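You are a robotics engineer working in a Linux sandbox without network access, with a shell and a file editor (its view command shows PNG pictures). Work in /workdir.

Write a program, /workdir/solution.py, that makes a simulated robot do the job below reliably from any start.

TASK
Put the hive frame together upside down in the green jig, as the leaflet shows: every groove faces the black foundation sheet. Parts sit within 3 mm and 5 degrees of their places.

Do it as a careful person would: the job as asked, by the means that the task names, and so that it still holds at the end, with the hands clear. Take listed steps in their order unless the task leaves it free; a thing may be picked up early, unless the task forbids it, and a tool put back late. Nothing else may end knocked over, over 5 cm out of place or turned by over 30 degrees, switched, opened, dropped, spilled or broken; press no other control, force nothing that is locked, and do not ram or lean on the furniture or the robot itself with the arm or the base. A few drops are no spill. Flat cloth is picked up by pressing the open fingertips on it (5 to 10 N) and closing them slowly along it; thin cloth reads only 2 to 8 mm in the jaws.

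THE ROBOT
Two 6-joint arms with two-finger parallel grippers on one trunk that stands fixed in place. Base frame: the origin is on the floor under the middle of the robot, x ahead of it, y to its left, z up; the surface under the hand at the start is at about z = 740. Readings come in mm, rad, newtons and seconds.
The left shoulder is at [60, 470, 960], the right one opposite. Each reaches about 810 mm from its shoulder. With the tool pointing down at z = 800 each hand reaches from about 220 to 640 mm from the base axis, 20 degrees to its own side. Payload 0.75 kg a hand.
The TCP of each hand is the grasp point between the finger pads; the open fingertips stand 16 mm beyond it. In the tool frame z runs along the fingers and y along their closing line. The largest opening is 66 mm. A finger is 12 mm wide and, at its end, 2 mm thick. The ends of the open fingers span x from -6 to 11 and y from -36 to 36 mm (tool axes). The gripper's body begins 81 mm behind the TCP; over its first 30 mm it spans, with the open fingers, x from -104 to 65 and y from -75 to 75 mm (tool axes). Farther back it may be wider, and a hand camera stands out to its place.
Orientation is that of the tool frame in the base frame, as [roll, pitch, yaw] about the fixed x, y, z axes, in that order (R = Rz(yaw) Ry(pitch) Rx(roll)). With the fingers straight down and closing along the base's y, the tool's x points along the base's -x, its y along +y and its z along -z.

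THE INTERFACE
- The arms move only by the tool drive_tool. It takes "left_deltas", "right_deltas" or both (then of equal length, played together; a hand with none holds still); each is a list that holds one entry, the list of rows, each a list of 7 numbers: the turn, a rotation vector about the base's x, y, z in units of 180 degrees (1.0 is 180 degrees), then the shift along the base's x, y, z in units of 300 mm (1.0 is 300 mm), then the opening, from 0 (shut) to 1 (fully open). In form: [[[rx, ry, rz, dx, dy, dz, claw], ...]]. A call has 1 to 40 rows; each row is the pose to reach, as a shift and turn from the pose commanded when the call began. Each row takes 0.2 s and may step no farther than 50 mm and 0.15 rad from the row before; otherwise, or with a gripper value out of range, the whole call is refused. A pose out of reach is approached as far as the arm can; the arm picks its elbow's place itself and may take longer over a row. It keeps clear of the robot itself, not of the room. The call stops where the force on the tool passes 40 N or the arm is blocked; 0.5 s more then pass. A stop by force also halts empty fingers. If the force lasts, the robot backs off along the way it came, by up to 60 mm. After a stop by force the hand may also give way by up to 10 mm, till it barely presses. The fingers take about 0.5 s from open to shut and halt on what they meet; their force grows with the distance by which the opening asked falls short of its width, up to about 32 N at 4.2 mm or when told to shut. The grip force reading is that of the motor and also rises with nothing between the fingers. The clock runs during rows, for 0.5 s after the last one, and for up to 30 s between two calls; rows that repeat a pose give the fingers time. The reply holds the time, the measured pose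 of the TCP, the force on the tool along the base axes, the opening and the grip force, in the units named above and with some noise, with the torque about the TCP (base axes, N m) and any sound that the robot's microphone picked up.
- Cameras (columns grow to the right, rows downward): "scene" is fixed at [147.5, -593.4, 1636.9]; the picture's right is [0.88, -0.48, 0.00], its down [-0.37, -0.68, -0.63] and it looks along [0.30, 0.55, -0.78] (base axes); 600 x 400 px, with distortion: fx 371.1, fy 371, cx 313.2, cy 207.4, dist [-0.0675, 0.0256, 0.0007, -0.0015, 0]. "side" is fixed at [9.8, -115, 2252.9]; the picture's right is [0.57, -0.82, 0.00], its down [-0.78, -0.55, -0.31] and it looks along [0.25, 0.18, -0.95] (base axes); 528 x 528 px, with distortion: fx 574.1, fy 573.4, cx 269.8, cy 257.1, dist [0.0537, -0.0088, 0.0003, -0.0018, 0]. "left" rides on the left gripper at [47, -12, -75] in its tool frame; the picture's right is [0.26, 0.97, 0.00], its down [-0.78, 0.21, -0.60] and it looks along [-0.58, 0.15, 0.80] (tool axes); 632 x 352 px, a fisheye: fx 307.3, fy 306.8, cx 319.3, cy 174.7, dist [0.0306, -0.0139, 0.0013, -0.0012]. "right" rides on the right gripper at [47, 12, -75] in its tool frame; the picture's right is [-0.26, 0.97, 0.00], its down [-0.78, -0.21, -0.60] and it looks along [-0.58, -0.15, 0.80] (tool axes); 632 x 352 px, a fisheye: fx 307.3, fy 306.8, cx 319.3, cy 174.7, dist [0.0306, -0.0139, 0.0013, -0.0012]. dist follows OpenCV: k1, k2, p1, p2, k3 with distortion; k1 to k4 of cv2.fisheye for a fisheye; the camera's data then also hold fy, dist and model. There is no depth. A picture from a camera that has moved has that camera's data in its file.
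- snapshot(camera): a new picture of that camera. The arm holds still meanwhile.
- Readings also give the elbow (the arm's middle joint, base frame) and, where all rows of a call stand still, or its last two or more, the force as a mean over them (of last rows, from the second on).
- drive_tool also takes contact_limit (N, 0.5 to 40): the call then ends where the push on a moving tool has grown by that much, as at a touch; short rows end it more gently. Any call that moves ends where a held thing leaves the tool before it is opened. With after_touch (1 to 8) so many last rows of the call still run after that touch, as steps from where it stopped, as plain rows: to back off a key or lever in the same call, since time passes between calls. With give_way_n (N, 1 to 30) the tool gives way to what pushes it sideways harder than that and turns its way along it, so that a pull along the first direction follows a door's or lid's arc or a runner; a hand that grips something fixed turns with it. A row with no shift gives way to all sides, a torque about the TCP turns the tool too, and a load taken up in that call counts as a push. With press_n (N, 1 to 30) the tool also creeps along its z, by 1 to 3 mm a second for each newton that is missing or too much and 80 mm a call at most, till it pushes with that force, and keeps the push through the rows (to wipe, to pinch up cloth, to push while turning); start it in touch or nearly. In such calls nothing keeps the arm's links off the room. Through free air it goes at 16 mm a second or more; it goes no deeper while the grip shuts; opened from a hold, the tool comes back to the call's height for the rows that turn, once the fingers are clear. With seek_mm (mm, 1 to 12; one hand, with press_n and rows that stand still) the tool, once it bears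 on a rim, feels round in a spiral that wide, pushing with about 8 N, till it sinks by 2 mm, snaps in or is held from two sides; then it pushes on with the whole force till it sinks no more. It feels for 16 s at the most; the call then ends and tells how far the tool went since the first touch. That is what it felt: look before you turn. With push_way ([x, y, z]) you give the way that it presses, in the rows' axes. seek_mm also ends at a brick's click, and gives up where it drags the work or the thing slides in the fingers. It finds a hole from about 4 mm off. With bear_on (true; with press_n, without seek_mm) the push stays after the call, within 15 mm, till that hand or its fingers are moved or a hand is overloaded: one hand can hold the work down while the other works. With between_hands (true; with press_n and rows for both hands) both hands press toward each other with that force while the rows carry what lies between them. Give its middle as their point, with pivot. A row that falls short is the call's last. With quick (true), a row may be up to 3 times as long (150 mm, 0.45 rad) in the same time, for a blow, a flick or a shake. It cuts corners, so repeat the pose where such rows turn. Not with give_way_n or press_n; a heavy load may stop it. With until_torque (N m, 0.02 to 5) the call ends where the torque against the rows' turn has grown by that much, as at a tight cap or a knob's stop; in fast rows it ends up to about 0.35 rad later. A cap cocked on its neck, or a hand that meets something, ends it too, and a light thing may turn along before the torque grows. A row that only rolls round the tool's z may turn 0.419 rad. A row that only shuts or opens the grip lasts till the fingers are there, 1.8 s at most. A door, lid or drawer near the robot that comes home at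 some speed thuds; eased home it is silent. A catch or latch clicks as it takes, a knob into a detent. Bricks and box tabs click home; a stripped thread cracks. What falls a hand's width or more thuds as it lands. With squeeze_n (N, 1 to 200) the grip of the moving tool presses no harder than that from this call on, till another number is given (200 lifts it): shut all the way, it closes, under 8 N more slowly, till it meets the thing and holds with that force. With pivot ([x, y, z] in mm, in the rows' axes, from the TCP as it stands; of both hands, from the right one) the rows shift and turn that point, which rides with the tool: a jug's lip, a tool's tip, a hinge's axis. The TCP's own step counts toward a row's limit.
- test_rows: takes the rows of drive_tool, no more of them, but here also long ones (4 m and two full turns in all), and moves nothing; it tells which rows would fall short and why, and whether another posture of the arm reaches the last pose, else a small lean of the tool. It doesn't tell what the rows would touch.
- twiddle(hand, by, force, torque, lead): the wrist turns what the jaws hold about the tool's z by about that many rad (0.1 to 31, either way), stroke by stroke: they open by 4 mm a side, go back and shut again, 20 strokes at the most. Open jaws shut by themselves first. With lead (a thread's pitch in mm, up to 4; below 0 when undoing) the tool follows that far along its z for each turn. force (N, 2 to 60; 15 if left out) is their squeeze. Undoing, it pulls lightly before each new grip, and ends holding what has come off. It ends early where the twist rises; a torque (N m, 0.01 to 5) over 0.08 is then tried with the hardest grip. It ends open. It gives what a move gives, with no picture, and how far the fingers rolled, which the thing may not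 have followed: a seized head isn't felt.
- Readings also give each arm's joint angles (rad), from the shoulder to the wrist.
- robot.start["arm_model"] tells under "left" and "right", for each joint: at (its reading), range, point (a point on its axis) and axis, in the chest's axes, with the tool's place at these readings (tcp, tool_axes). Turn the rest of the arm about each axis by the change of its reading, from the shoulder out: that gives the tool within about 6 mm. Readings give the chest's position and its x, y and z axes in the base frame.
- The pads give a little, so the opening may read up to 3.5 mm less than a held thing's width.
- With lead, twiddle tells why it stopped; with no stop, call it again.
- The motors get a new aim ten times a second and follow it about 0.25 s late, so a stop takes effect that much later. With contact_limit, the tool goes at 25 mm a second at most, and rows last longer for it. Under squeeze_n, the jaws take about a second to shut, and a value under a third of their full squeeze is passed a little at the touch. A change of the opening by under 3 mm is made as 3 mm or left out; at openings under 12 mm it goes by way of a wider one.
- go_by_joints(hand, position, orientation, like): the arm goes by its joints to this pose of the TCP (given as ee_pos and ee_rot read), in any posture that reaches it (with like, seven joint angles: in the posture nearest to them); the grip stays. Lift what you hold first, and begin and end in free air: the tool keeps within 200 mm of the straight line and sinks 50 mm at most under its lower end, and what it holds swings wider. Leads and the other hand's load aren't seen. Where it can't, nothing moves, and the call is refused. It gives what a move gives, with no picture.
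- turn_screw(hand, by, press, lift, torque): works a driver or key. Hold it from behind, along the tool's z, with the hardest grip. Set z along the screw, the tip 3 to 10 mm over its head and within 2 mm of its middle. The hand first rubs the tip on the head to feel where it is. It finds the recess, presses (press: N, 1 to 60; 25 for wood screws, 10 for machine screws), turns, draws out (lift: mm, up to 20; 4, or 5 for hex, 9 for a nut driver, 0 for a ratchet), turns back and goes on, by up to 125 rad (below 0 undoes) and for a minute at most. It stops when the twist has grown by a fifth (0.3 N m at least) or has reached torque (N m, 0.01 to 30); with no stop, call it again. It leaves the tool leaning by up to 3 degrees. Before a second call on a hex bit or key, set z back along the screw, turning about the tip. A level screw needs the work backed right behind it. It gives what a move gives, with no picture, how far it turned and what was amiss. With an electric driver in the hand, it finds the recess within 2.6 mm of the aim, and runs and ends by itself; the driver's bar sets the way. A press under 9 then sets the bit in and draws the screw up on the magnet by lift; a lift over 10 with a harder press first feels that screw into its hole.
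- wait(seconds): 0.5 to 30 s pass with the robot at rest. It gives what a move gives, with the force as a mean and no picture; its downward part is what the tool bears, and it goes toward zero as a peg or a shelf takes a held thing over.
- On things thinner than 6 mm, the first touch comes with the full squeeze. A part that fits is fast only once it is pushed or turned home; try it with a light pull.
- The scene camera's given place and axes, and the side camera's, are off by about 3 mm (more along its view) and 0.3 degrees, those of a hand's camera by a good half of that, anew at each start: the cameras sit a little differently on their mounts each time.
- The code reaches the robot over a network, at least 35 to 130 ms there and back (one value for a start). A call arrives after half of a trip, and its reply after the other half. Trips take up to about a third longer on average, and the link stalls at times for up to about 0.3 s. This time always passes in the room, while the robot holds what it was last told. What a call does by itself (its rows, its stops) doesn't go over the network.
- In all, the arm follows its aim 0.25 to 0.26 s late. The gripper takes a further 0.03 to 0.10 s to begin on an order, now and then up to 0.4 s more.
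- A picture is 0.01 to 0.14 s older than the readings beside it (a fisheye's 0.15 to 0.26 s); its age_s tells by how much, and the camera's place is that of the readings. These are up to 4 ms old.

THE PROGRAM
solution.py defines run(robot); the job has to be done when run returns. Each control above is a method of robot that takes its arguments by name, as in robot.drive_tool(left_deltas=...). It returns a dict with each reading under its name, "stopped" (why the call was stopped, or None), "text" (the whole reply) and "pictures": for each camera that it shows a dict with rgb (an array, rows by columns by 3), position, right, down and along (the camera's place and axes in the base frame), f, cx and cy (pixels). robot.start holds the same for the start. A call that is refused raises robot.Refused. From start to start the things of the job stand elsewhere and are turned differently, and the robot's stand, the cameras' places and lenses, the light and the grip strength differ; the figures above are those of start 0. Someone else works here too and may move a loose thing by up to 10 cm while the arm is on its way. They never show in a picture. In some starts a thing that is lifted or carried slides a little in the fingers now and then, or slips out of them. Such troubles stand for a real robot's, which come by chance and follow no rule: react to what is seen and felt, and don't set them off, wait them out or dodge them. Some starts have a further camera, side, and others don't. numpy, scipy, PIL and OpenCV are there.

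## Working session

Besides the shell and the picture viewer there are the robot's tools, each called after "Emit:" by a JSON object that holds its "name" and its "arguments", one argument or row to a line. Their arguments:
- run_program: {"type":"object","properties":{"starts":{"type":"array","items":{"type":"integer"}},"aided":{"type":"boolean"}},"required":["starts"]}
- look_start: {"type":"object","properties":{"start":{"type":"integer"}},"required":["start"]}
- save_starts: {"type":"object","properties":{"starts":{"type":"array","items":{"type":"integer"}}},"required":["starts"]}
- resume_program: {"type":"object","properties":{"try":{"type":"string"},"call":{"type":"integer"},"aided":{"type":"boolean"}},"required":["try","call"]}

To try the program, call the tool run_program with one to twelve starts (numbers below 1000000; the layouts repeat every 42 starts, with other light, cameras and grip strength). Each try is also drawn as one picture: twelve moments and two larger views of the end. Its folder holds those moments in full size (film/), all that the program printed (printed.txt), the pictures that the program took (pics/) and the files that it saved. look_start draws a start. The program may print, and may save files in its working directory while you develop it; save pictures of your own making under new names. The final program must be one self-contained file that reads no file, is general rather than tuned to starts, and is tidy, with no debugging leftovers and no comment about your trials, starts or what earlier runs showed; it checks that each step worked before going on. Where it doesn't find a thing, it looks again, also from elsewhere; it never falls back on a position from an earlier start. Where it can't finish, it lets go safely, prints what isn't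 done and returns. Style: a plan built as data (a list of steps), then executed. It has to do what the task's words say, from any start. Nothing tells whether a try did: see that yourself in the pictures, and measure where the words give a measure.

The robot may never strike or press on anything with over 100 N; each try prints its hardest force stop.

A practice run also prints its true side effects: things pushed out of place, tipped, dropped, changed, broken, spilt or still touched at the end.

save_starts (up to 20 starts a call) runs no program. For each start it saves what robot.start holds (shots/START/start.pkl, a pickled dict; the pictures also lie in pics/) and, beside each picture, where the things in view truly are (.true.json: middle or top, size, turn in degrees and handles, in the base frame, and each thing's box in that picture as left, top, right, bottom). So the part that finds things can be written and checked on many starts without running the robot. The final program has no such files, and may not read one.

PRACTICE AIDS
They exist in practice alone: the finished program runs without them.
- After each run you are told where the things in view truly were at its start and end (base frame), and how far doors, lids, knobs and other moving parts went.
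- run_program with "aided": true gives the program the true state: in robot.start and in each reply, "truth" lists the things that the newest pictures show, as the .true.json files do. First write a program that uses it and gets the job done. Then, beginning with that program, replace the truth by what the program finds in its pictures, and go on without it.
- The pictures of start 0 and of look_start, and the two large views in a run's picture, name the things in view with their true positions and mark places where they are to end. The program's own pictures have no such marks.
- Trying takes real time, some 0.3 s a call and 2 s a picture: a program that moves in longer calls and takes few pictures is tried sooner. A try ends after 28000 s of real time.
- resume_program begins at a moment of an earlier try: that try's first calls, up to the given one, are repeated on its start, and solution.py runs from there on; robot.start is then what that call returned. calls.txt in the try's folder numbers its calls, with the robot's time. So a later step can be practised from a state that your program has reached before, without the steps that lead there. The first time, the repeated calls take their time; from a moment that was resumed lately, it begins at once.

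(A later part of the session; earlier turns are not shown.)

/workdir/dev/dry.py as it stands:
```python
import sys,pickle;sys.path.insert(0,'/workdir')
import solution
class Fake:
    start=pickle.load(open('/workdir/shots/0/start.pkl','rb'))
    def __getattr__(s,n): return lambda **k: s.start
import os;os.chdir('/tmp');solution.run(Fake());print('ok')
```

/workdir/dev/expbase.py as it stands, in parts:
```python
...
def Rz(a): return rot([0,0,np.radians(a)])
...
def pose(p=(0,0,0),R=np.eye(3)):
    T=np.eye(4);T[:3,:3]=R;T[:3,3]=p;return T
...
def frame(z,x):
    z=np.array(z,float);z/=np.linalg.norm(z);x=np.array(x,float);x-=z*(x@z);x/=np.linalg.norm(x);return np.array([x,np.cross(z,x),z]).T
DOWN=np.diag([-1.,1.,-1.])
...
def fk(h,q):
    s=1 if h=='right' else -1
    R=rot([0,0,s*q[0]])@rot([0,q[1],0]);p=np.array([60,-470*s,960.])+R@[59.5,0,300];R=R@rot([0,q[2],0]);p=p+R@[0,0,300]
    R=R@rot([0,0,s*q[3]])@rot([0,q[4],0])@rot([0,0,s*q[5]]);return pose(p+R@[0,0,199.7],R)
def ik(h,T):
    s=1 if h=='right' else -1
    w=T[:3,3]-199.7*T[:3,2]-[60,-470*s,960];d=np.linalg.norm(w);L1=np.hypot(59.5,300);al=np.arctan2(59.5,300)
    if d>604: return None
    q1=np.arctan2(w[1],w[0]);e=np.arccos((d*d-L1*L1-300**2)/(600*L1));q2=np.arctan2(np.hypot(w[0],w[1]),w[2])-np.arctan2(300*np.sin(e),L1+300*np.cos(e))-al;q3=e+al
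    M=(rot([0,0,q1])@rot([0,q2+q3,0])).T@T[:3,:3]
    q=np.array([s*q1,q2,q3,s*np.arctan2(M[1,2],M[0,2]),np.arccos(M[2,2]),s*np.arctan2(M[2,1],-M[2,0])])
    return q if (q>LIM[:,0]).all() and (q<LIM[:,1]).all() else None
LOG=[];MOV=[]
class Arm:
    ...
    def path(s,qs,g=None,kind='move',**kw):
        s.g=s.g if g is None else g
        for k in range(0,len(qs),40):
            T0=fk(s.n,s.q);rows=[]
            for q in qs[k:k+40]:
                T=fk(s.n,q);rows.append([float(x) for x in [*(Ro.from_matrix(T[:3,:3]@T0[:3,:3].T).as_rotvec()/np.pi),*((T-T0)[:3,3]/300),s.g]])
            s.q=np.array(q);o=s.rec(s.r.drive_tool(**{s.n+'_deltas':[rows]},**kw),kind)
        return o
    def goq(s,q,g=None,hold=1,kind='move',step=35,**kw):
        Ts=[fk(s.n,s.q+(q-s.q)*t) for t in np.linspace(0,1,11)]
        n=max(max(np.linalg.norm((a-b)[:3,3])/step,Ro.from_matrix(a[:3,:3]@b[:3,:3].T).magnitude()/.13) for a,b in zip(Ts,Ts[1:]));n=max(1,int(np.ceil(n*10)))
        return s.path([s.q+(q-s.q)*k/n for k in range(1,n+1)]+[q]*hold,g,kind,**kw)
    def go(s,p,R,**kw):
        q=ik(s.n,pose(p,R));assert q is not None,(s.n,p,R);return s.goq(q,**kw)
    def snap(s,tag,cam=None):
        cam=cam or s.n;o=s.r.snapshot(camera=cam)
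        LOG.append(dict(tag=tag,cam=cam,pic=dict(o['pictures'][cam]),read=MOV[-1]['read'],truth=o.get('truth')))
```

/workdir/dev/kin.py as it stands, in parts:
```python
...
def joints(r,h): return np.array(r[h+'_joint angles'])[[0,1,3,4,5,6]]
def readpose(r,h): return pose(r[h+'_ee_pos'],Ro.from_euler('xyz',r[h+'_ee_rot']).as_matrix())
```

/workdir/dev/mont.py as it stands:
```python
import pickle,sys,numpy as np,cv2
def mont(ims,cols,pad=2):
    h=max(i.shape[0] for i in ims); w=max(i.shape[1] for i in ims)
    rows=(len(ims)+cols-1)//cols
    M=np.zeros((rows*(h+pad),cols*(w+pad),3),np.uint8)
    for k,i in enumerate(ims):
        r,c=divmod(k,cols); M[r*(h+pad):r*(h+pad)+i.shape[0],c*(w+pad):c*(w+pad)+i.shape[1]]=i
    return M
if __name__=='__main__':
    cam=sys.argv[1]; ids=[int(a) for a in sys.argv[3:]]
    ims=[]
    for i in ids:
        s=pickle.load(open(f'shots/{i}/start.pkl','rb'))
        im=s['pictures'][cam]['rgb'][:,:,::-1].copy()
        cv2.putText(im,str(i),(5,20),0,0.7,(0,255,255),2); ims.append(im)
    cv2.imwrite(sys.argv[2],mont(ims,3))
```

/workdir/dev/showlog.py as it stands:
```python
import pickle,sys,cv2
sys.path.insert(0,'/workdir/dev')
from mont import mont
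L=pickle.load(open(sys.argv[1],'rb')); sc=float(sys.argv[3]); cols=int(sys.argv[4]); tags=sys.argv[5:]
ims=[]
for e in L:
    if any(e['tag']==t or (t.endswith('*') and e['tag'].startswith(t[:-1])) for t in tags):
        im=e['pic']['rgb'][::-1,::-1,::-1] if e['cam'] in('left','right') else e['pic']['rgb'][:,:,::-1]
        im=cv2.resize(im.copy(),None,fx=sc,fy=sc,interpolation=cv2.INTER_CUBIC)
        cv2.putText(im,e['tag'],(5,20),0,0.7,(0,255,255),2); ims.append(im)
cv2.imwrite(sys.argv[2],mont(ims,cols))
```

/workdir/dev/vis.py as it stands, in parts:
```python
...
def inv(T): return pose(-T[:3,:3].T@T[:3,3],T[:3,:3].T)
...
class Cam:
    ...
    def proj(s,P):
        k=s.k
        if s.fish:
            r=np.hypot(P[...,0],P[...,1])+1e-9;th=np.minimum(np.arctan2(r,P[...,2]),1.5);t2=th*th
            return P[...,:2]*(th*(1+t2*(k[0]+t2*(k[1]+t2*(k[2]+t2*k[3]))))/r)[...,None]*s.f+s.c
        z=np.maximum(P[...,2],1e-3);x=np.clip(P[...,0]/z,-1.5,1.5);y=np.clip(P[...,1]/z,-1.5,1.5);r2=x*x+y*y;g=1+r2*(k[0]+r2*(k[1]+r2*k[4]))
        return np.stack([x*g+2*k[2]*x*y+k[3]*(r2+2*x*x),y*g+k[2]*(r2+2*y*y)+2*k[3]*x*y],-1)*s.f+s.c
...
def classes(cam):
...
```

```bash
cd /workdir; cat > dev/f10.py <<'E'
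import sys;sys.path.insert(0,'dev')
from expbase import *
from kin import readpose,joints
np.set_printoptions(precision=2,suppress=True,linewidth=200)
M=pickle.load(open(sys.argv[1]+'/mov.pkl','rb'))
for kind in dict.fromkeys(m['kind'] for m in M[4:]):
    E=[]
    for m in M:
        if m['kind']!=kind: continue
        T=fk('right',m['q']);Tr=readpose(m['read'],'right')
        E.append(np.r_[(Tr-T)[:3,3],Ro.from_matrix(Tr[:3,:3]@T[:3,:3].T).as_rotvec()*1e3,(ik('right',Tr)-m['q'])*1e3])
    E=np.array(E[1:]);print(kind,'\n mean',E.mean(0),'\n std ',E.std(0))
E
python dev/f10.py runs/010_start0
```

```text
one 
 mean [-0.62 -0.63 -4.98 -2.12 11.22 -3.97 -1.05  7.71 -2.04  9.79  2.69 -3.61] 
 std  [1.   0.92 0.76 1.88 1.46 1.67 2.14 3.65 5.92 3.81 3.29 5.42]
slow 
 mean [-2.2   0.58 -5.49 -4.43 10.5  -0.84  2.78  7.23  1.02  6.01  2.75 -0.71] 
 std  [0.5  0.48 1.09 2.6  1.88 1.8  1.06 1.99 2.62 2.89 2.12 3.8 ]
dith 
 mean [ -2.45  -2.38 -16.51 -19.44  22.38  -1.68  -0.18  22.7    6.14   3.14   0.77  -0.32] 
 std  [1.08 1.01 1.35 3.14 3.61 2.46 1.49 2.87 5.37 4.42 2.76 5.05]
down 
 mean [-1.41 -0.36 -5.42 -5.53 10.07 -1.63  0.85  7.35  0.79  5.49  2.67 -1.97] 
 std  [0.65 1.26 0.48 1.56 1.96 3.69 2.   2.15 3.32 3.97 2.73 5.3 ]
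dithT 
 mean [ -3.38  -2.01 -17.31 -19.62  25.    -1.37   1.07  22.92   7.36   5.43   1.23  -0.7 ] 
 std  [0.75 1.   2.21 4.15 4.   2.67 1.05 2.42 4.03 2.75 3.06 4.1 ]
```

```bash
cd /workdir; cat > dev/exp7.py <<'E'
CAL=dict(right=np.array([0.78,-0.05,0.62,-1.55,-1.49,0.61]),left=np.array([1.32,0.08,-0.33,-3.05,-0.07,2.25]))
def tq(A,T): 
    q=ik(A.n,T);assert q is not None,(A.n,T)
    return q-np.radians(CAL[A.n])+[0,-.012,-.004,-.003,0,0]
def tgo(A,T,**k): return A.goq(tq(A,T),**k)
def camlook(A,eye,at,up=(0,0,1)):
    s=1 if A.n=='right' else -1
    z=np.array(at,float)-eye;C=frame(z,up);d=np.array([-.42,-.1*s,.9]);B=frame(d,[1,0,0]);R=C@B.T
    return pose(np.array(eye)-R@[47,12*s,-75],R)
def run(robot):
    try:
        L=Arm(robot,'left');R=Arm(robot,'right')
        R.go([300,-300,1050],DOWN)
        E=pose((540,299,750),Rz(-106))
        G=pose((0,0,132),frame([1,0,-1],[1,0,1]))
        tgo(L,E@G@pose((0,0,-120)))
        tgo(L,camlook(L,app(E,(0,-75,215)),app(E,(0,0,150))));L.snap('notch1')
        tgo(L,pose((0,0,40))@E@G@pose((0,0,-60)),g=.5);L.snap('pre');tgo(L,E@G,step=15);L.snap('at')
        o=L.goq(L.q,g=0,hold=3);print('grip',o['left_opening'],o['left_finger_force']);L.snap('shut')
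        tgo(L,pose((0,0,70))@E@G,step=15);L.snap('lift')
        H=pose((400,0,900),Rz(-90))
        tgo(L,pose((0,0,160))@E@G);o=tgo(L,H@G);print('grip',o['left_opening']);L.snap('H')
        for k,(eye,at) in enumerate([((70,-90,40),(0,0,10)),((20,-110,30),(0,0,10)),((90,70,30),(0,0,10)),((60,-100,190),(0,0,140))]):
            try:
                T=camlook(R,app(H,eye),app(H,at));tgo(R,T@pose((0,0,-80)));tgo(R,T);R.snap(f'fork{k}');tgo(R,T@pose((0,0,-80)))
            except AssertionError as e: print('skip',k)
        G2=pose((0,0,95),frame([-1,0,-.4],[0,0,1]))
        tgo(R,H@G2@pose((0,0,-100)));R.snap('ho100');tgo(R,H@G2@pose((0,0,-40)));R.snap('ho40');L.snap('ho40L')
        tgo(R,H@G2,step=15,g=.5);R.snap('ho0');R.snap('ho0s','scene')
        o=R.goq(R.q,g=0,hold=3);print('grip',o['right_opening'],o['left_opening'],o['right_wrist_force'],o['left_wrist_force'])
        L.goq(L.q,g=1,hold=3);L.snap('given');tgo(L,H@G@pose((0,0,-70)));L.snap('given70');R.snap('taken')
    finally:
        pickle.dump(LOG,open('log.pkl','wb'));pickle.dump(MOV,open('mov.pkl','wb'))
def app(T,p): return T[:3,:3]@p+T[:3,3]
E
cat dev/expbase.py dev/exp7.py > solution.py; python dev/dry.py | tail -8 | cut -c1-200
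```

```text
grip 65.9 0.1
grip 65.9
grip 65.9 65.9 [-0.2, 0.1, 0.6] [0.4, -0.1, 0.1]
ok
```

Emit:
{"name": "run_program", "arguments": {
  "starts": [0],
  "aided": true
}}

```text
start 0: the program ran to its end; ended at 67 s after 51 calls; force stops 0; side effects: hf end is still touched; picture: runs/011_start0/film.png
truly, at the start (base frame, mm): frame top bar middle [455.0, -320.0, 769.0], turned -102.0 degrees; frame end bar middle [540.0, 299.0, 829.0], turned -106.0 degrees; frame end bar middle [512.0, 203.0, 829.0], turned -106.0 degrees; foundation sheet middle [588.0, 233.0, 820.0], turned -106.0 degrees; frame bottom bar middle [513.0, -332.0, 765.0], turned -102.0 degrees; bar rest middle [484.0, -326.0, 750.0], turned -102.0 degrees
truly, at the end (base frame, mm): frame top bar middle [455.0, -320.0, 769.0], turned -102.0 degrees; frame end bar middle [393.0, -10.0, 821.0], turned -89.0 degrees; frame end bar middle [511.0, 204.0, 830.0], turned -105.0 degrees; foundation sheet middle [585.0, 234.0, 820.0], turned -105.0 degrees; frame bottom bar middle [513.0, -332.0, 765.0], turned -102.0 degrees; frame parts rack middle [552.0, 244.0, 761.0], turned -105.0 degrees; bar rest middle [484.0, -326.0, 750.0], turned -102.0 degrees; hive frame leaflet middle [797.0, 43.0, 873.0], turned -83.0 degrees
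grip 9.0 32.1
grip 9.0
right move ['the right wrist leant on something, up to 8 N'] None
right move ['the right wrist leant on something, up to 10 N'] None
right move ['the right wrist leant on something, up to 12 N'] None
right move ["right hand out of reach, approached as far as the arm can: row 1 (row 1: the arm would meet the robot's body; short by 12.0 mm and 0.087 rad)", 'the right wrist leant on something, up to 11 N'] None
right move ['the right wrist leant on something, up to 8 N'] None
right move ["right hand out of reach, approached as far as the arm can: row 1 (row 1: the arm would meet the robot's body; short by 22.0 mm and 0.105 rad)", 'the right wrist leant on something, up to 5 N'] None
right move ["right hand out of reach, approached as far as the arm can: row 3 (row 3: the arm would meet the robot's body; short by 28.0 mm and 0.0 rad)", 'the right wrist leant on something, up to 7 N'] None
right move ["right hand out of reach, approached as far as the arm can: row 3 (row 3: the arm would meet the robot's body; short by 12.0 mm and 0.0 rad)", 'the right wrist leant on something, up to 20 N'] None
right move ["right hand out of reach, approached as far as the arm can: row 1 (row 1: the arm would meet the robot's body; short by 22.0 mm and 0.105 rad)", 'the right wrist leant on something, up to 18 N'] None
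right move ['the right wrist leant on something, up to 18 N'] None
right move ["right hand out of reach, approached as far as the arm can: row 4 (row 4: the arm would meet the robot's body; short by 8.0 mm and 0.052 rad)", 'the right wrist leant on something, up to 17 N'] None
right move ['the right wrist leant on something, up to 17 N'] None
grip 0.0 9.0 [-0.4, -3.1, 2.9] [4.3, -3.8, -1.3]
left move ['heard: thud'] None
```

```bash
cd /workdir; cat runs/011_start0/printed.txt | cut -c1-250; python dev/showlog.py runs/011_start0/log.pkl view/a.png 1.0 3 notch1 pre shut lift 'fork*' ho100 ho40 ho0 ho0s given given70 taken
```

```text
grip 9.0 32.1
grip 9.0
right move ['the right wrist leant on something, up to 8 N'] None
right move ['the right wrist leant on something, up to 10 N'] None
right move ['the right wrist leant on something, up to 12 N'] None
right move ["right hand out of reach, approached as far as the arm can: row 1 (row 1: the arm would meet the robot's body; short by 12.0 mm and 0.087 rad)", 'the right wrist leant on something, up to 11 N'] None
right move ['the right wrist leant on something, up to 8 N'] None
right move ["right hand out of reach, approached as far as the arm can: row 1 (row 1: the arm would meet the robot's body; short by 22.0 mm and 0.105 rad)", 'the right wrist leant on something, up to 5 N'] None
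right move ["right hand out of reach, approached as far as the arm can: row 3 (row 3: the arm would meet the robot's body; short by 28.0 mm and 0.0 rad)", 'the right wrist leant on something, up to 7 N'] None
right move ["right hand out of reach, approached as far as the arm can: row 3 (row 3: the arm would meet the robot's body; short by 12.0 mm and 0.0 rad)", 'the right wrist leant on something, up to 20 N'] None
right move ["right hand out of reach, approached as far as the arm can: row 1 (row 1: the arm would meet the robot's body; short by 22.0 mm and 0.105 rad)", 'the right wrist leant on something, up to 18 N'] None
right move ['the right wrist leant on something, up to 18 N'] None
right move ["right hand out of reach, approached as far as the arm can: row 4 (row 4: the arm would meet the robot's body; short by 8.0 mm and 0.052 rad)", 'the right wrist leant on something, up to 17 N'] None
right move ['the right wrist leant on something, up to 17 N'] None
grip 0.0 9.0 [-0.4, -3.1, 2.9] [4.3, -3.8, -1.3]
left move ['heard: thud'] None
```

View /workdir/view/a.png

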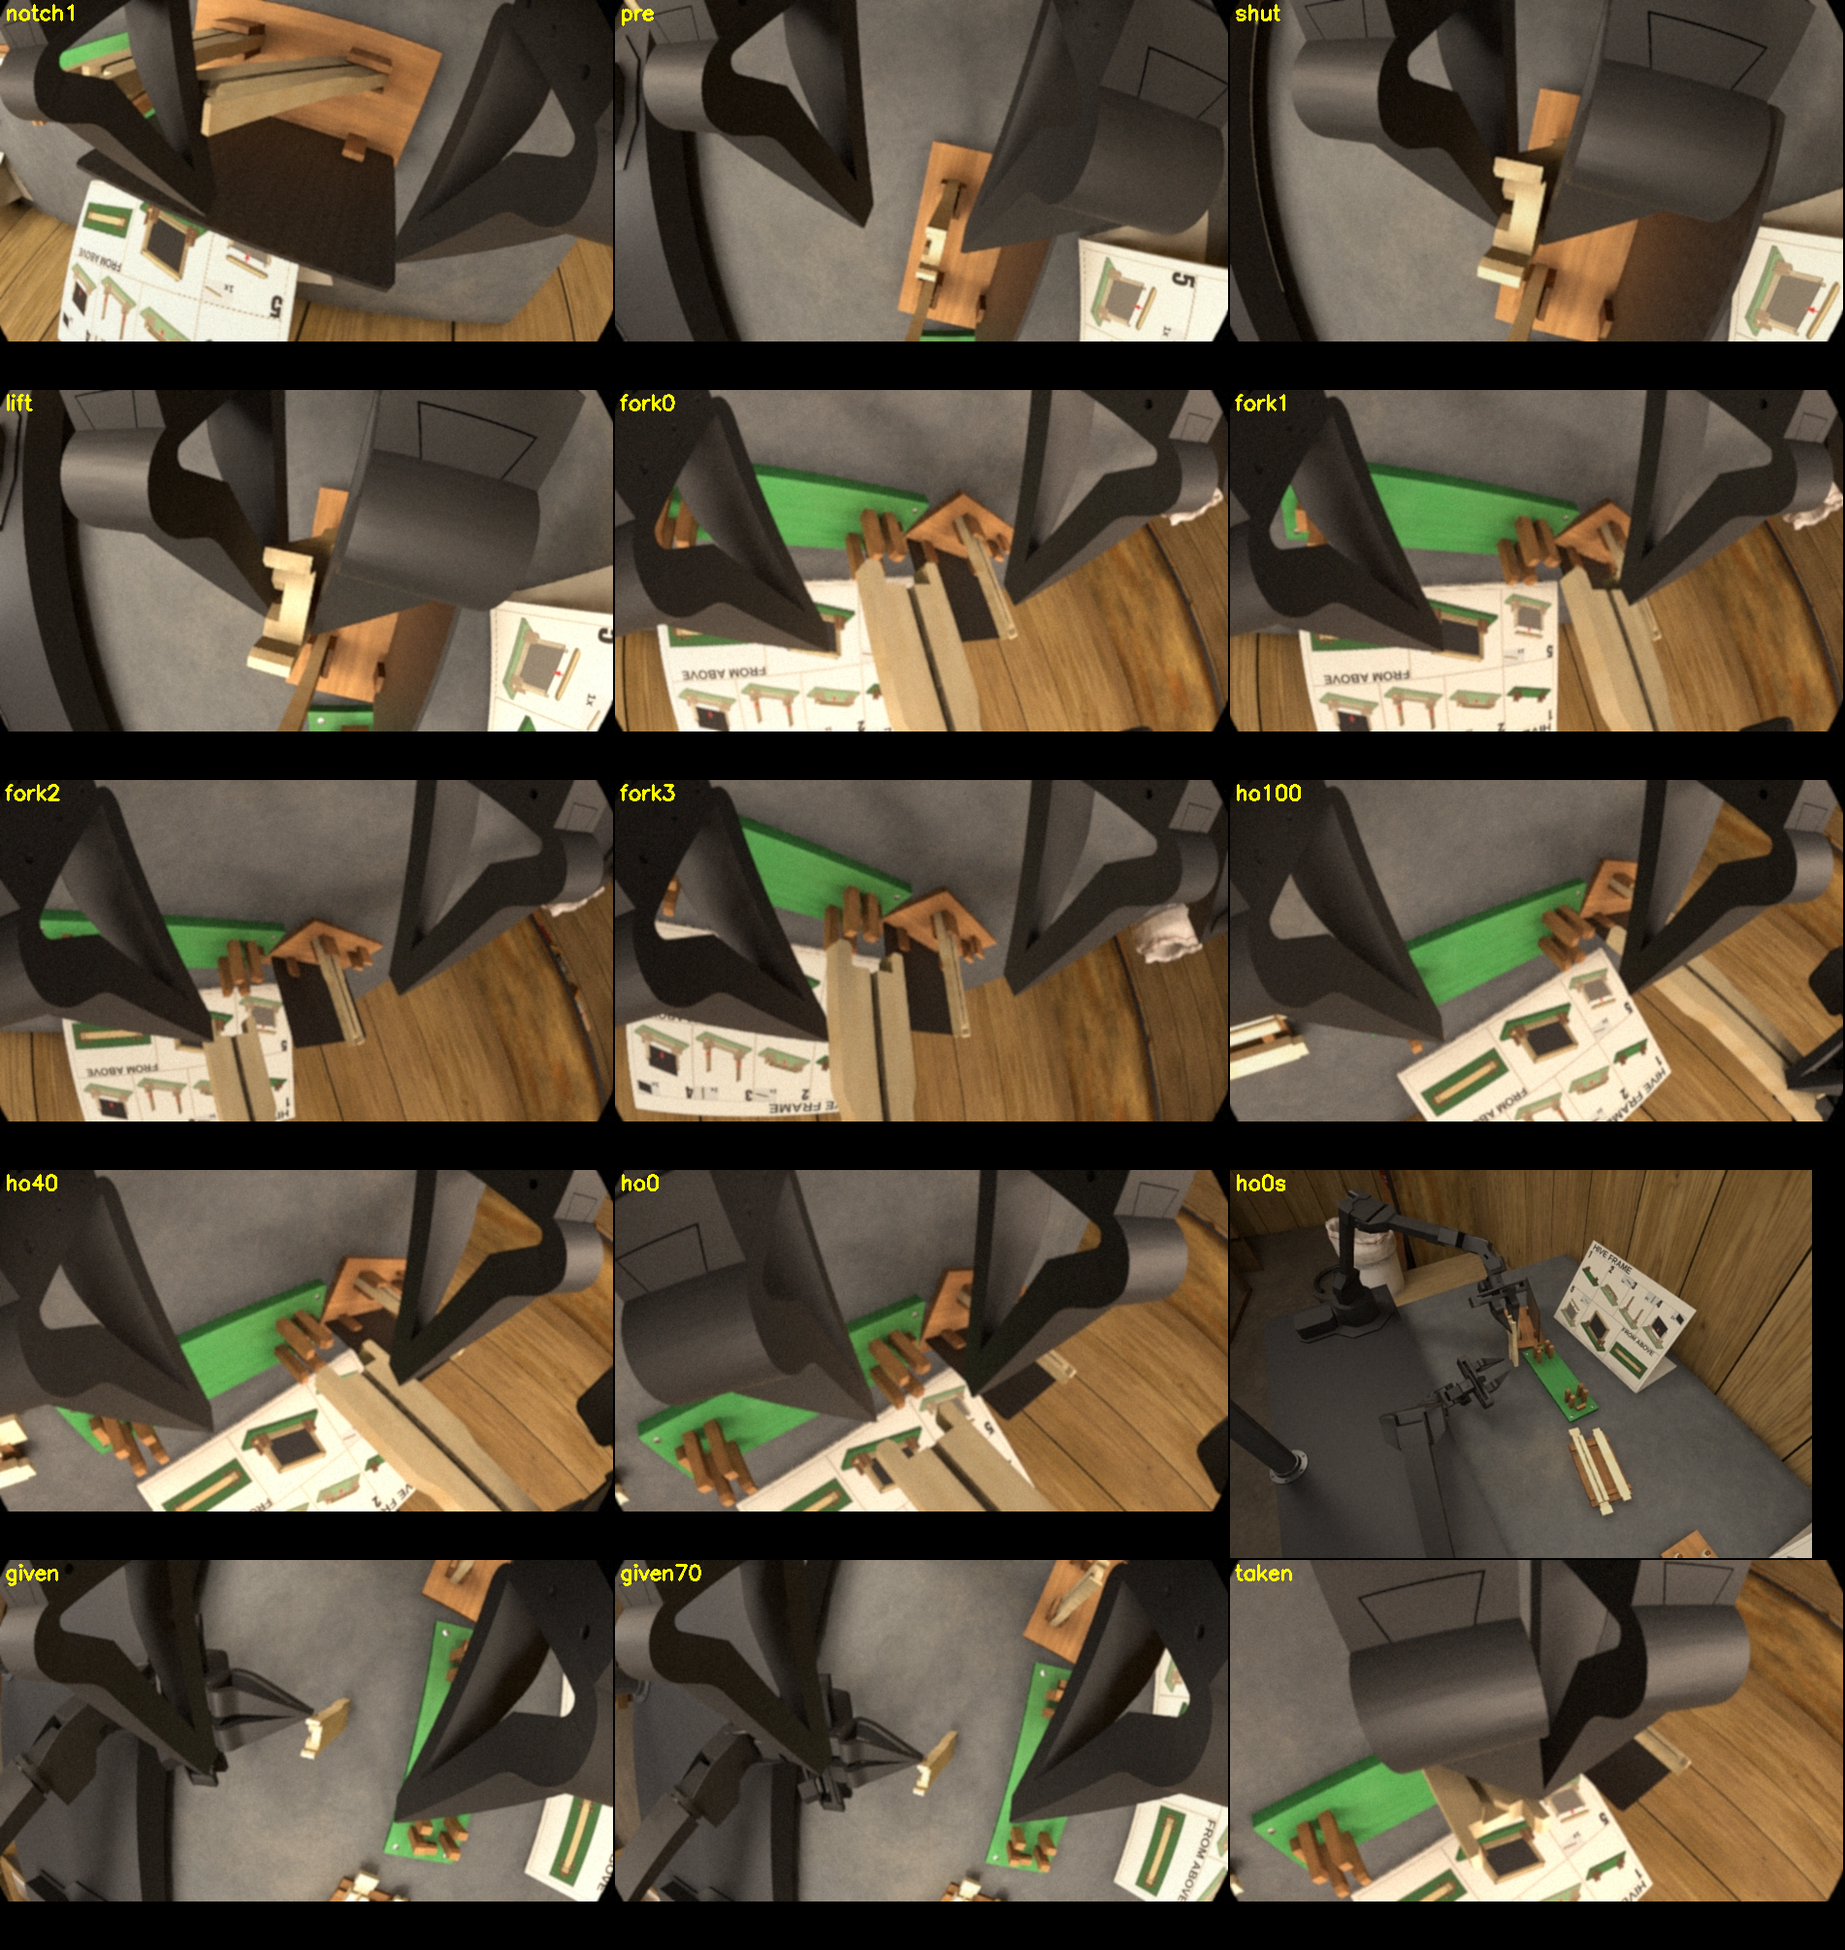

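```bash
cd /workdir; cat > dev/t.py <<'E'
import sys;sys.path.insert(0,'dev')
import pickle,numpy as np,cv2
from mont import mont
from expbase import fk
np.set_printoptions(precision=2,suppress=True,linewidth=200)
for m in pickle.load(open('runs/011_start0/mov.pkl','rb')):
    if m['h']=='right': print(m['q'],np.array(m['read']['right_joint angles'])[[0,1,3,4,5,6]],m['read']['right_ee_pos'],'leant' in m['read']['text'],'meet' in m['read']['text'])
L={e['tag']:e for e in pickle.load(open('runs/011_start0/log.pkl','rb'))}
ims=[]
for t,(u,v) in dict(shut=(335,125),lift=(340,125),fork0=(340,150),fork3=(375,160),ho0=(280,60),ho40=(270,140)).items():
    im=L[t]['pic']['rgb'][:,:,::-1];ims.append(cv2.resize(im[max(0,v-70):v+70,u-70:u+70],None,fx=4,fy=4,interpolation=cv2.INTER_CUBIC))
cv2.imwrite('view/a.png',mont(ims,3))
E
python dev/t.py
```

```text
[0.93 0.37 1.25 0.   1.52 0.93] [0.93 0.38 1.25 0.   1.53 0.92] [337.5, -99.4, 998.6] False False
[ 0.62 -0.21  1.84  0.    1.52  0.62] [ 0.62 -0.19  1.84  0.    1.52  0.62] [301.1, -297.8, 1043.9] False False
[ 1.31  0.7   2.15 -2.36  1.58 -0.17] [ 1.31  0.71  2.15 -2.35  1.58 -0.17] [317.8, -63.5, 903.8] True False
[ 1.16  0.73  1.92 -2.48  1.4  -0.26] [ 1.16  0.74  1.93 -2.48  1.4  -0.26] [383.6, -26.1, 913.3] True False
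[ 1.31  0.7   2.15 -2.36  1.58 -0.17] [ 1.27  0.73  2.14 -2.36  1.58 -0.17] [331.2, -71.4, 895.7] True False
[ 1.46  0.96  1.54 -1.82  1.72 -0.59] [ 1.27  0.73  2.14 -2.34  1.58 -0.18] [332.3, -73.6, 895.4] True True
[ 1.3   0.95  1.47 -1.96  1.59 -0.63] [ 1.1   0.71  2.05 -2.54  1.44 -0.21] [392.8, -62.1, 907.1] True False
[ 1.46  0.96  1.54 -1.82  1.72 -0.59] [ 1.31  0.71  2.13 -2.35  1.57 -0.19] [316.4, -58.1, 904.7] False False
[0.39 1.19 1.01 1.72 1.86 0.97] [ 1.31  0.71  2.13 -2.33  1.58 -0.18] [318.0, -61.4, 904.6] True True
[0.54 1.11 1.08 1.81 1.75 0.95] [ 1.4   0.72  2.01 -2.22  1.52 -0.3 ] [299.1, -26.8, 912.3] True True
[0.39 1.19 1.01 1.72 1.86 0.97] [ 1.32  0.71  2.13 -2.36  1.6  -0.14] [311.3, -57.5, 909.7] True True
[ 1.36  0.24  2.04 -1.81  1.24 -0.65] [ 1.32  0.71  2.14 -2.36  1.6  -0.14] [311.6, -58.4, 909.6] True True
[ 1.41  0.2   2.1  -1.99  1.21 -0.73] [ 1.28  0.69  2.22 -2.57  1.61 -0.27] [297.4, -53.4, 910.2] True False
[ 1.24  0.32  1.89 -2.09  1.05 -0.75] [ 1.11  0.72  2.01 -2.73  1.45 -0.29] [369.6, -21.8, 921.2] False False
[ 1.41  0.2   2.1  -1.99  1.21 -0.73] [ 1.27  0.69  2.21 -2.58  1.61 -0.27] [299.1, -51.6, 909.8] False False
[0.56 0.2  1.83 1.2  1.   1.11] [ 1.28  0.69  2.2  -2.25  1.58  0.01] [333.5, -100.7, 893.8] True True
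[0.5  0.2  1.81 1.44 0.99 1.25] [ 1.25  0.57  2.05 -1.94  1.34 -0.08] [371.6, -103.6, 914.1] True False
[0.62 0.32 1.7  1.5  0.88 1.24] [ 1.29  0.7   1.82 -1.89  1.33 -0.17] [373.8, -49.6, 903.3] False False
[0.68 0.41 1.62 1.52 0.82 1.25] [ 1.31  0.82  1.62 -1.84  1.32 -0.26] [375.0, -10.7, 887.9] False False
[0.68 0.41 1.62 1.52 0.82 1.25] [ 1.31  0.82  1.62 -1.84  1.32 -0.26] [375.0, -10.4, 887.9] False False
```

View /workdir/view/a.png

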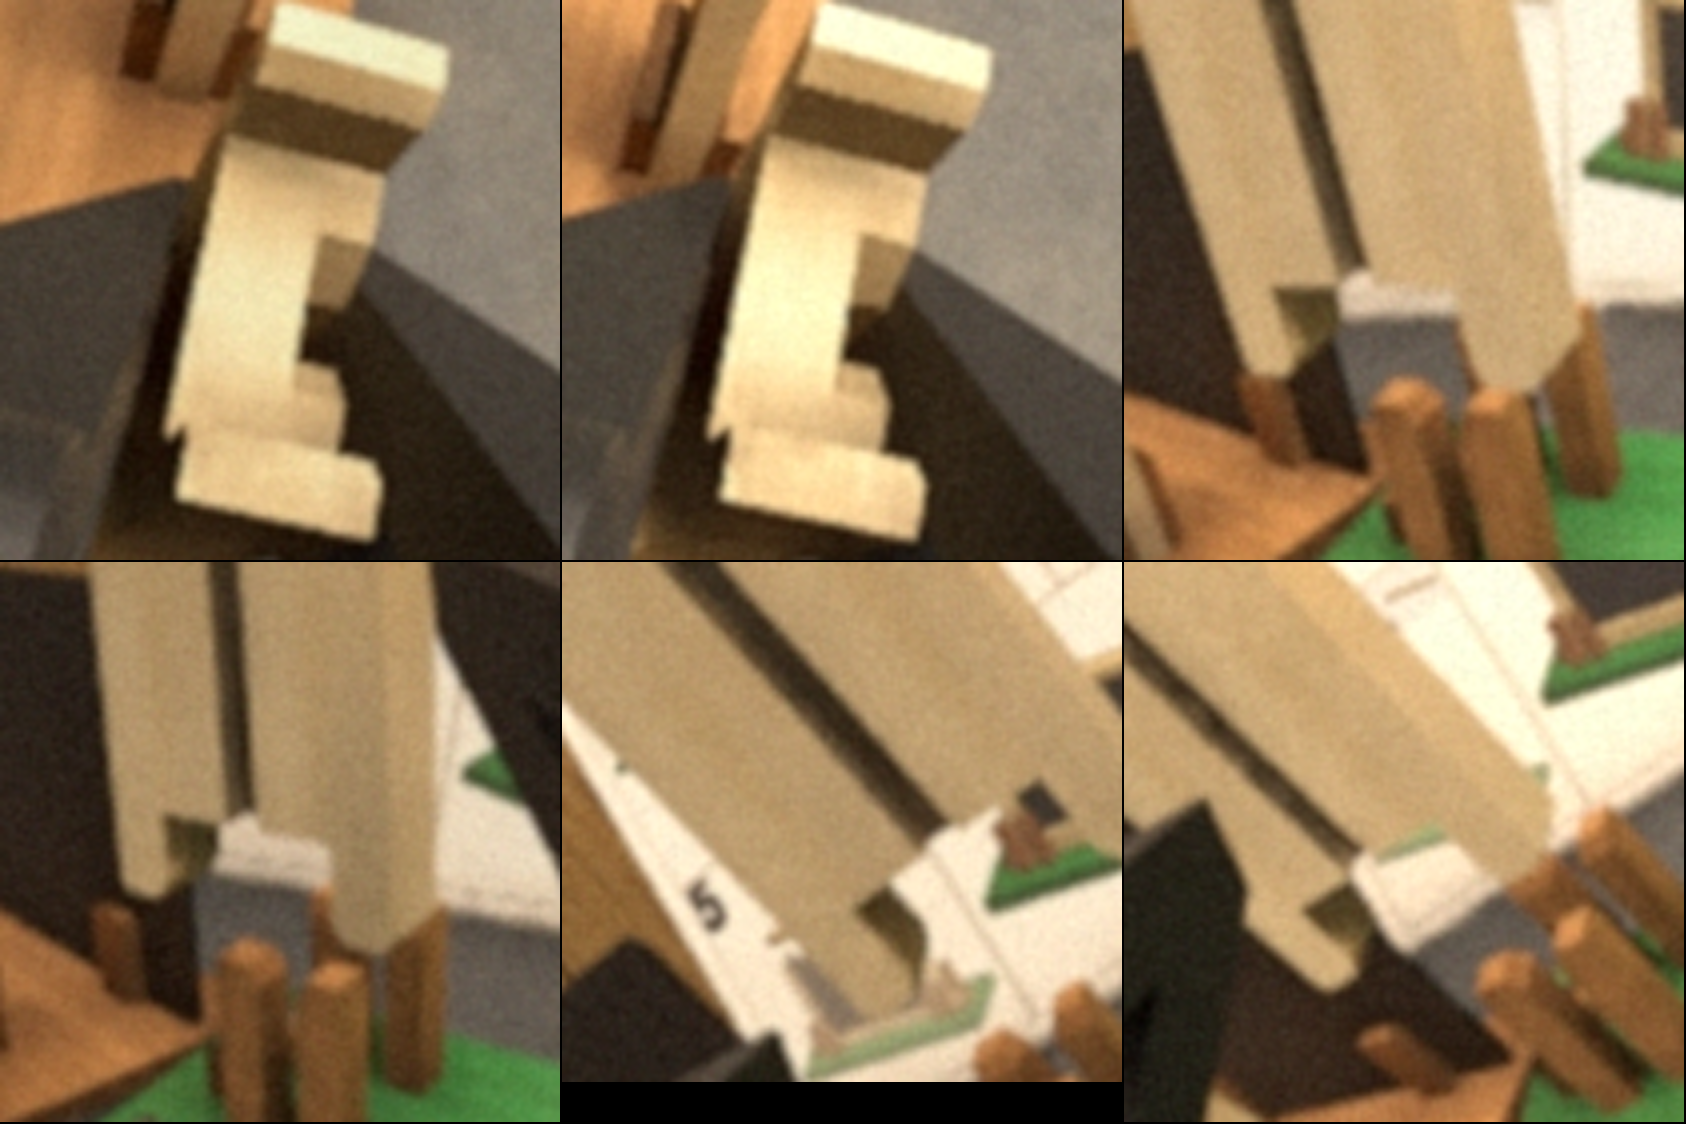

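```bash
cd /workdir; cat > dev/t.py <<'E'
import sys;sys.path.insert(0,'dev')
from vis import *
import pickle
from mont import mont
ims=[]
for i in (0,4,20):
  s=pickle.load(open(f'shots/{i}/start.pkl','rb'))
  for c in('side','scene'):
    cam=Cam(s['pictures'][c]);im=(np.clip(cam.rgb[:,:,::-1]/150.,0,1)**.7*255).astype(np.uint8).copy()
    for z,col,xs in((740,(0,255,255),(200,400)),(890,(0,0,255),(0,100,200))):
        for x in xs:
            for y in range(-700,701,50):
                u,v=cam.proj(app(inv(cam.T),np.array([x,y,z])));cv2.circle(im,(int(u),int(v)),1,col,-1)
    ims.append(im)
cv2.imwrite('view/a.png',mont(ims[::2]+ims[1::2],3))
E
python dev/t.py
```

```text
(no output)
```

View /workdir/view/a.png

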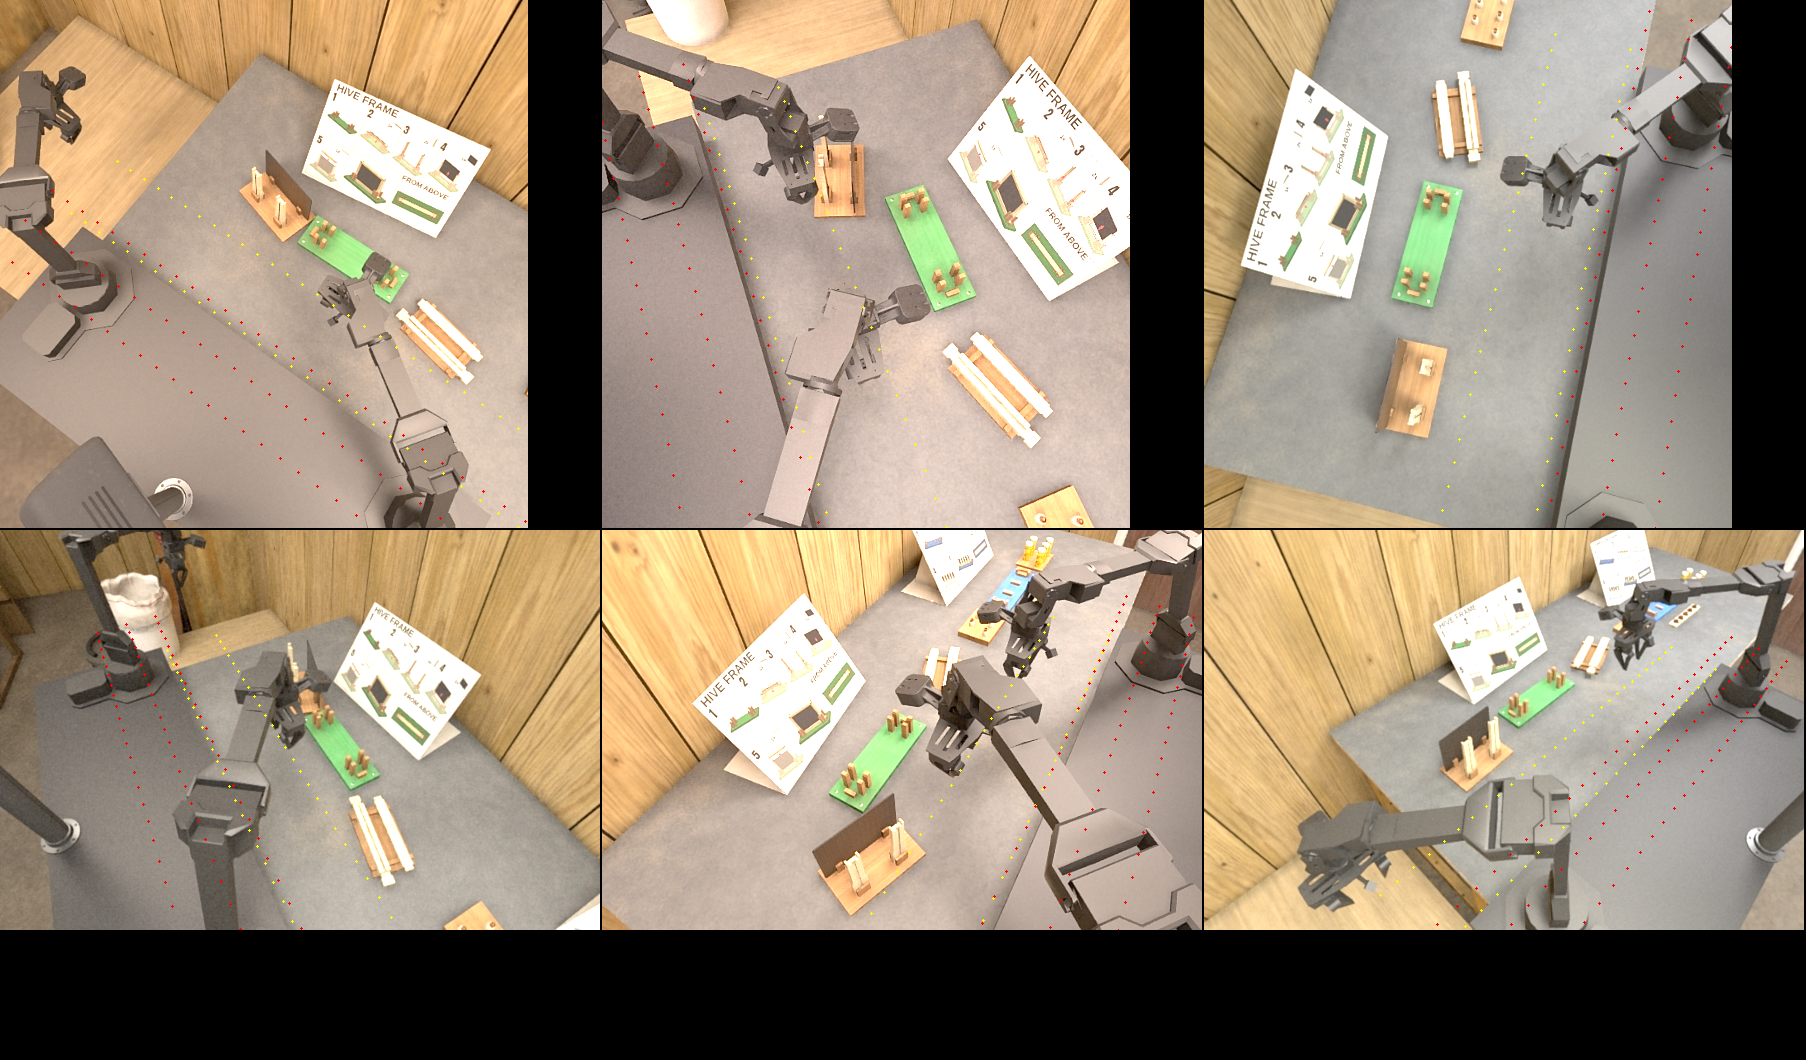

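```bash
cd /workdir; cat > dev/t.py <<'E'
import sys;sys.path.insert(0,'dev')
from vis import *
from kin import *
from expbase import fk,ik
import pickle,json
from mont import mont
np.set_printoptions(precision=3,suppress=True,linewidth=200)
for i in range(0,32,5):
    s=pickle.load(open(f'shots/{i}/start.pkl','rb'))
    o=[]
    for h in('left','right'):
        T=readpose(s,h);o+=[(fk(h,joints(s,h))-T)[:3,3].round(1),T[:3,3]]
    print(i,s['chest position'],*o)
s=pickle.load(open(f'shots/0/start.pkl','rb'));print({k:v for k,v in s['pictures']['left'].items() if k!='rgb'});print(s['arm_model']['left'],s['arm_model']['right']['point'])
for h in('left','right'):print(inv(readpose(s,h))@Cam(s['pictures'][h]).T)
L=pickle.load(open('runs/005_start0/log.pkl','rb'))
for e in L[::3]:
    c=Cam(e['pic']);classes(c);print(e['tag'],c.wb[0],round(float(c.wb[1]),2),end=' | ')
ims=[]
for i in(0,4):
  s=pickle.load(open(f'shots/{i}/start.pkl','rb'))
for c in('side','scene'):
    s=pickle.load(open(f'shots/0/start.pkl','rb'))
    cam=Cam(s['pictures'][c]);im=cv2.resize(cam.rgb[:,:,::-1],None,fx=1.5,fy=1.5)
    T=inv(cam.T)@pose((797,43,740),Rz(-83))
    for p in [(x,y,z) for x in(-210,210) for y,z in((-96,0),(96,0),(0,265),(30,265),(60,265),(96,265))]:
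        u,v=(cam.proj(app(T,np.array(p)))+.5)*1.5;cv2.circle(im,(int(u),int(v)),2,(0,0,255),-1)
    ims.append(im[:400,300:])
cv2.imwrite('view/a.png',mont(ims,2))
E
python dev/t.py
```

```text
0 [0.0, 0.1, 960.0] [ 0.1 -0.4  0. ] [319.9 721.5 995.8] [-0.5  0.2  0.6] [ 337.7  -99.3 1004.5]
5 [0.1, -0.0, 959.9] [-0.2 -0.1  0. ] [ 312.6  166.  1094.5] [-0.1 -0.2 -0.8] [ 321.6 -145.  1010.3]
10 [0.1, -0.1, 960.1] [ 0.2 -0.2  0.2] [ 309.6  733.6 1045.2] [ 0.4 -0.1  0.1] [ 279.8  -69.5 1051.5]
15 [0.1, -0.0, 960.1] [-0.1 -0.4  0.1] [ 292.3  749.  1046.2] [ 0.1 -0.3 -0.1] [ 271.   -99.9 1084.9]
20 [-0.1, 0.0, 959.9] [-0.1  0.1 -0.1] [329.3 710.8 969.6] [0.2 0.3 0.4] [ 321.4 -145.3 1014.7]
25 [-0.0, -0.0, 960.0] [-0.1 -0.1 -0.3] [ 412.7  262.5 1019.9] [ 0.1 -0.6 -0.3] [343.8 -77.4 997.7]
30 [-0.1, 0.0, 959.9] [-0.1  0.5 -0.2] [ 356.   336.2 1022. ] [ 0.  -0.4 -0.3] [352.1 -14.6 976.5]
{'position': array([ 273.8,  709.9, 1072.2]), 'right': array([-0.258,  0.966, -0.014]), 'down': array([0.787, 0.218, 0.577]), 'along': array([ 0.56 ,  0.138, -0.817]), 'f': 307.3, 'cx': 319.3, 'cy': 174.7, 'fy': 306.8, 'dist': array([ 0.031, -0.014,  0.001, -0.001]), 'model': 'fisheye', 'age_s': 0.174}
{'at': [-0.76882, 0.04765, 0.0, 1.72962, -0.00087, 1.39312, -0.7676], 'range': [[-3.05433, 3.05433], [-1.81514, 1.22173], [0.0, 0.0], [0.03491, 3.10669], [-3.05433, 3.05433], [-1.8326, 2.19911], [-3.05433, 3.05433]], 'point': [[60.0, 470.0, -48.0], [60.0, 470.0, 0.0], [60.0, 470.0, 0.0], [113.0, 521.3, 296.8], [253.7, 657.4, 255.8], [324.1, 725.4, 235.3], [321.8, 723.4, 130.6]], 'axis': [[0.0, 0.0, -1.0], [-0.6953, 0.7188, 0.0], [0.0, 0.0, 0.0], [-0.6953, 0.7188, 0.0], [-0.7035, -0.6805, 0.205], [-0.6951, 0.7189, 0.0009], [0.0212, 0.0194, 0.9996]], 'slides': [False, False, False, False, False, False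, False], 'tcp': [319.9, 721.6, 35.7], 'tool_axes': [[-0.9998, -0.0017, 0.0205], [-0.0021, 0.9998, -0.0193], [-0.0205, -0.0194, -0.9996]]} [[60.0, -470.0, -48.1], [60.0, -470.0, 0.0], [60.0, -470.0, 0.0], [160.0, -336.5, 256.3], [279.9, -176.5, 248.3], [339.8, -96.6, 244.2], [338.6, -98.1, 139.5]]
[[  0.256  -0.775  -0.578  47.713]
 [  0.967   0.206   0.152 -12.927]
 [  0.001  -0.597   0.802 -75.187]
 [  0.      0.      0.      1.   ]]
[[ -0.257  -0.775  -0.578  47.163]
 [  0.966  -0.206  -0.154  12.129]
 [  0.     -0.598   0.802 -75.858]
 [  0.      0.      0.      1.   ]]
first [0.088 0.11 ] 5.09 | rest2 [0.081 0.098] 5.01 | rest5 [0.098 0.123] 4.9 | jig0 [0.089 0.113] 4.97 | jig3 [0.098 0.127] 4.84 | jig6 [0.089 0.113] 4.95 | rack1 [0.073 0.108] 4.86 | rack4 [0.075 0.11 ] 4.79 | rack7 [0.077 0.111] 4.88 | rack10 [0.075 0.109] 4.79 | 
```

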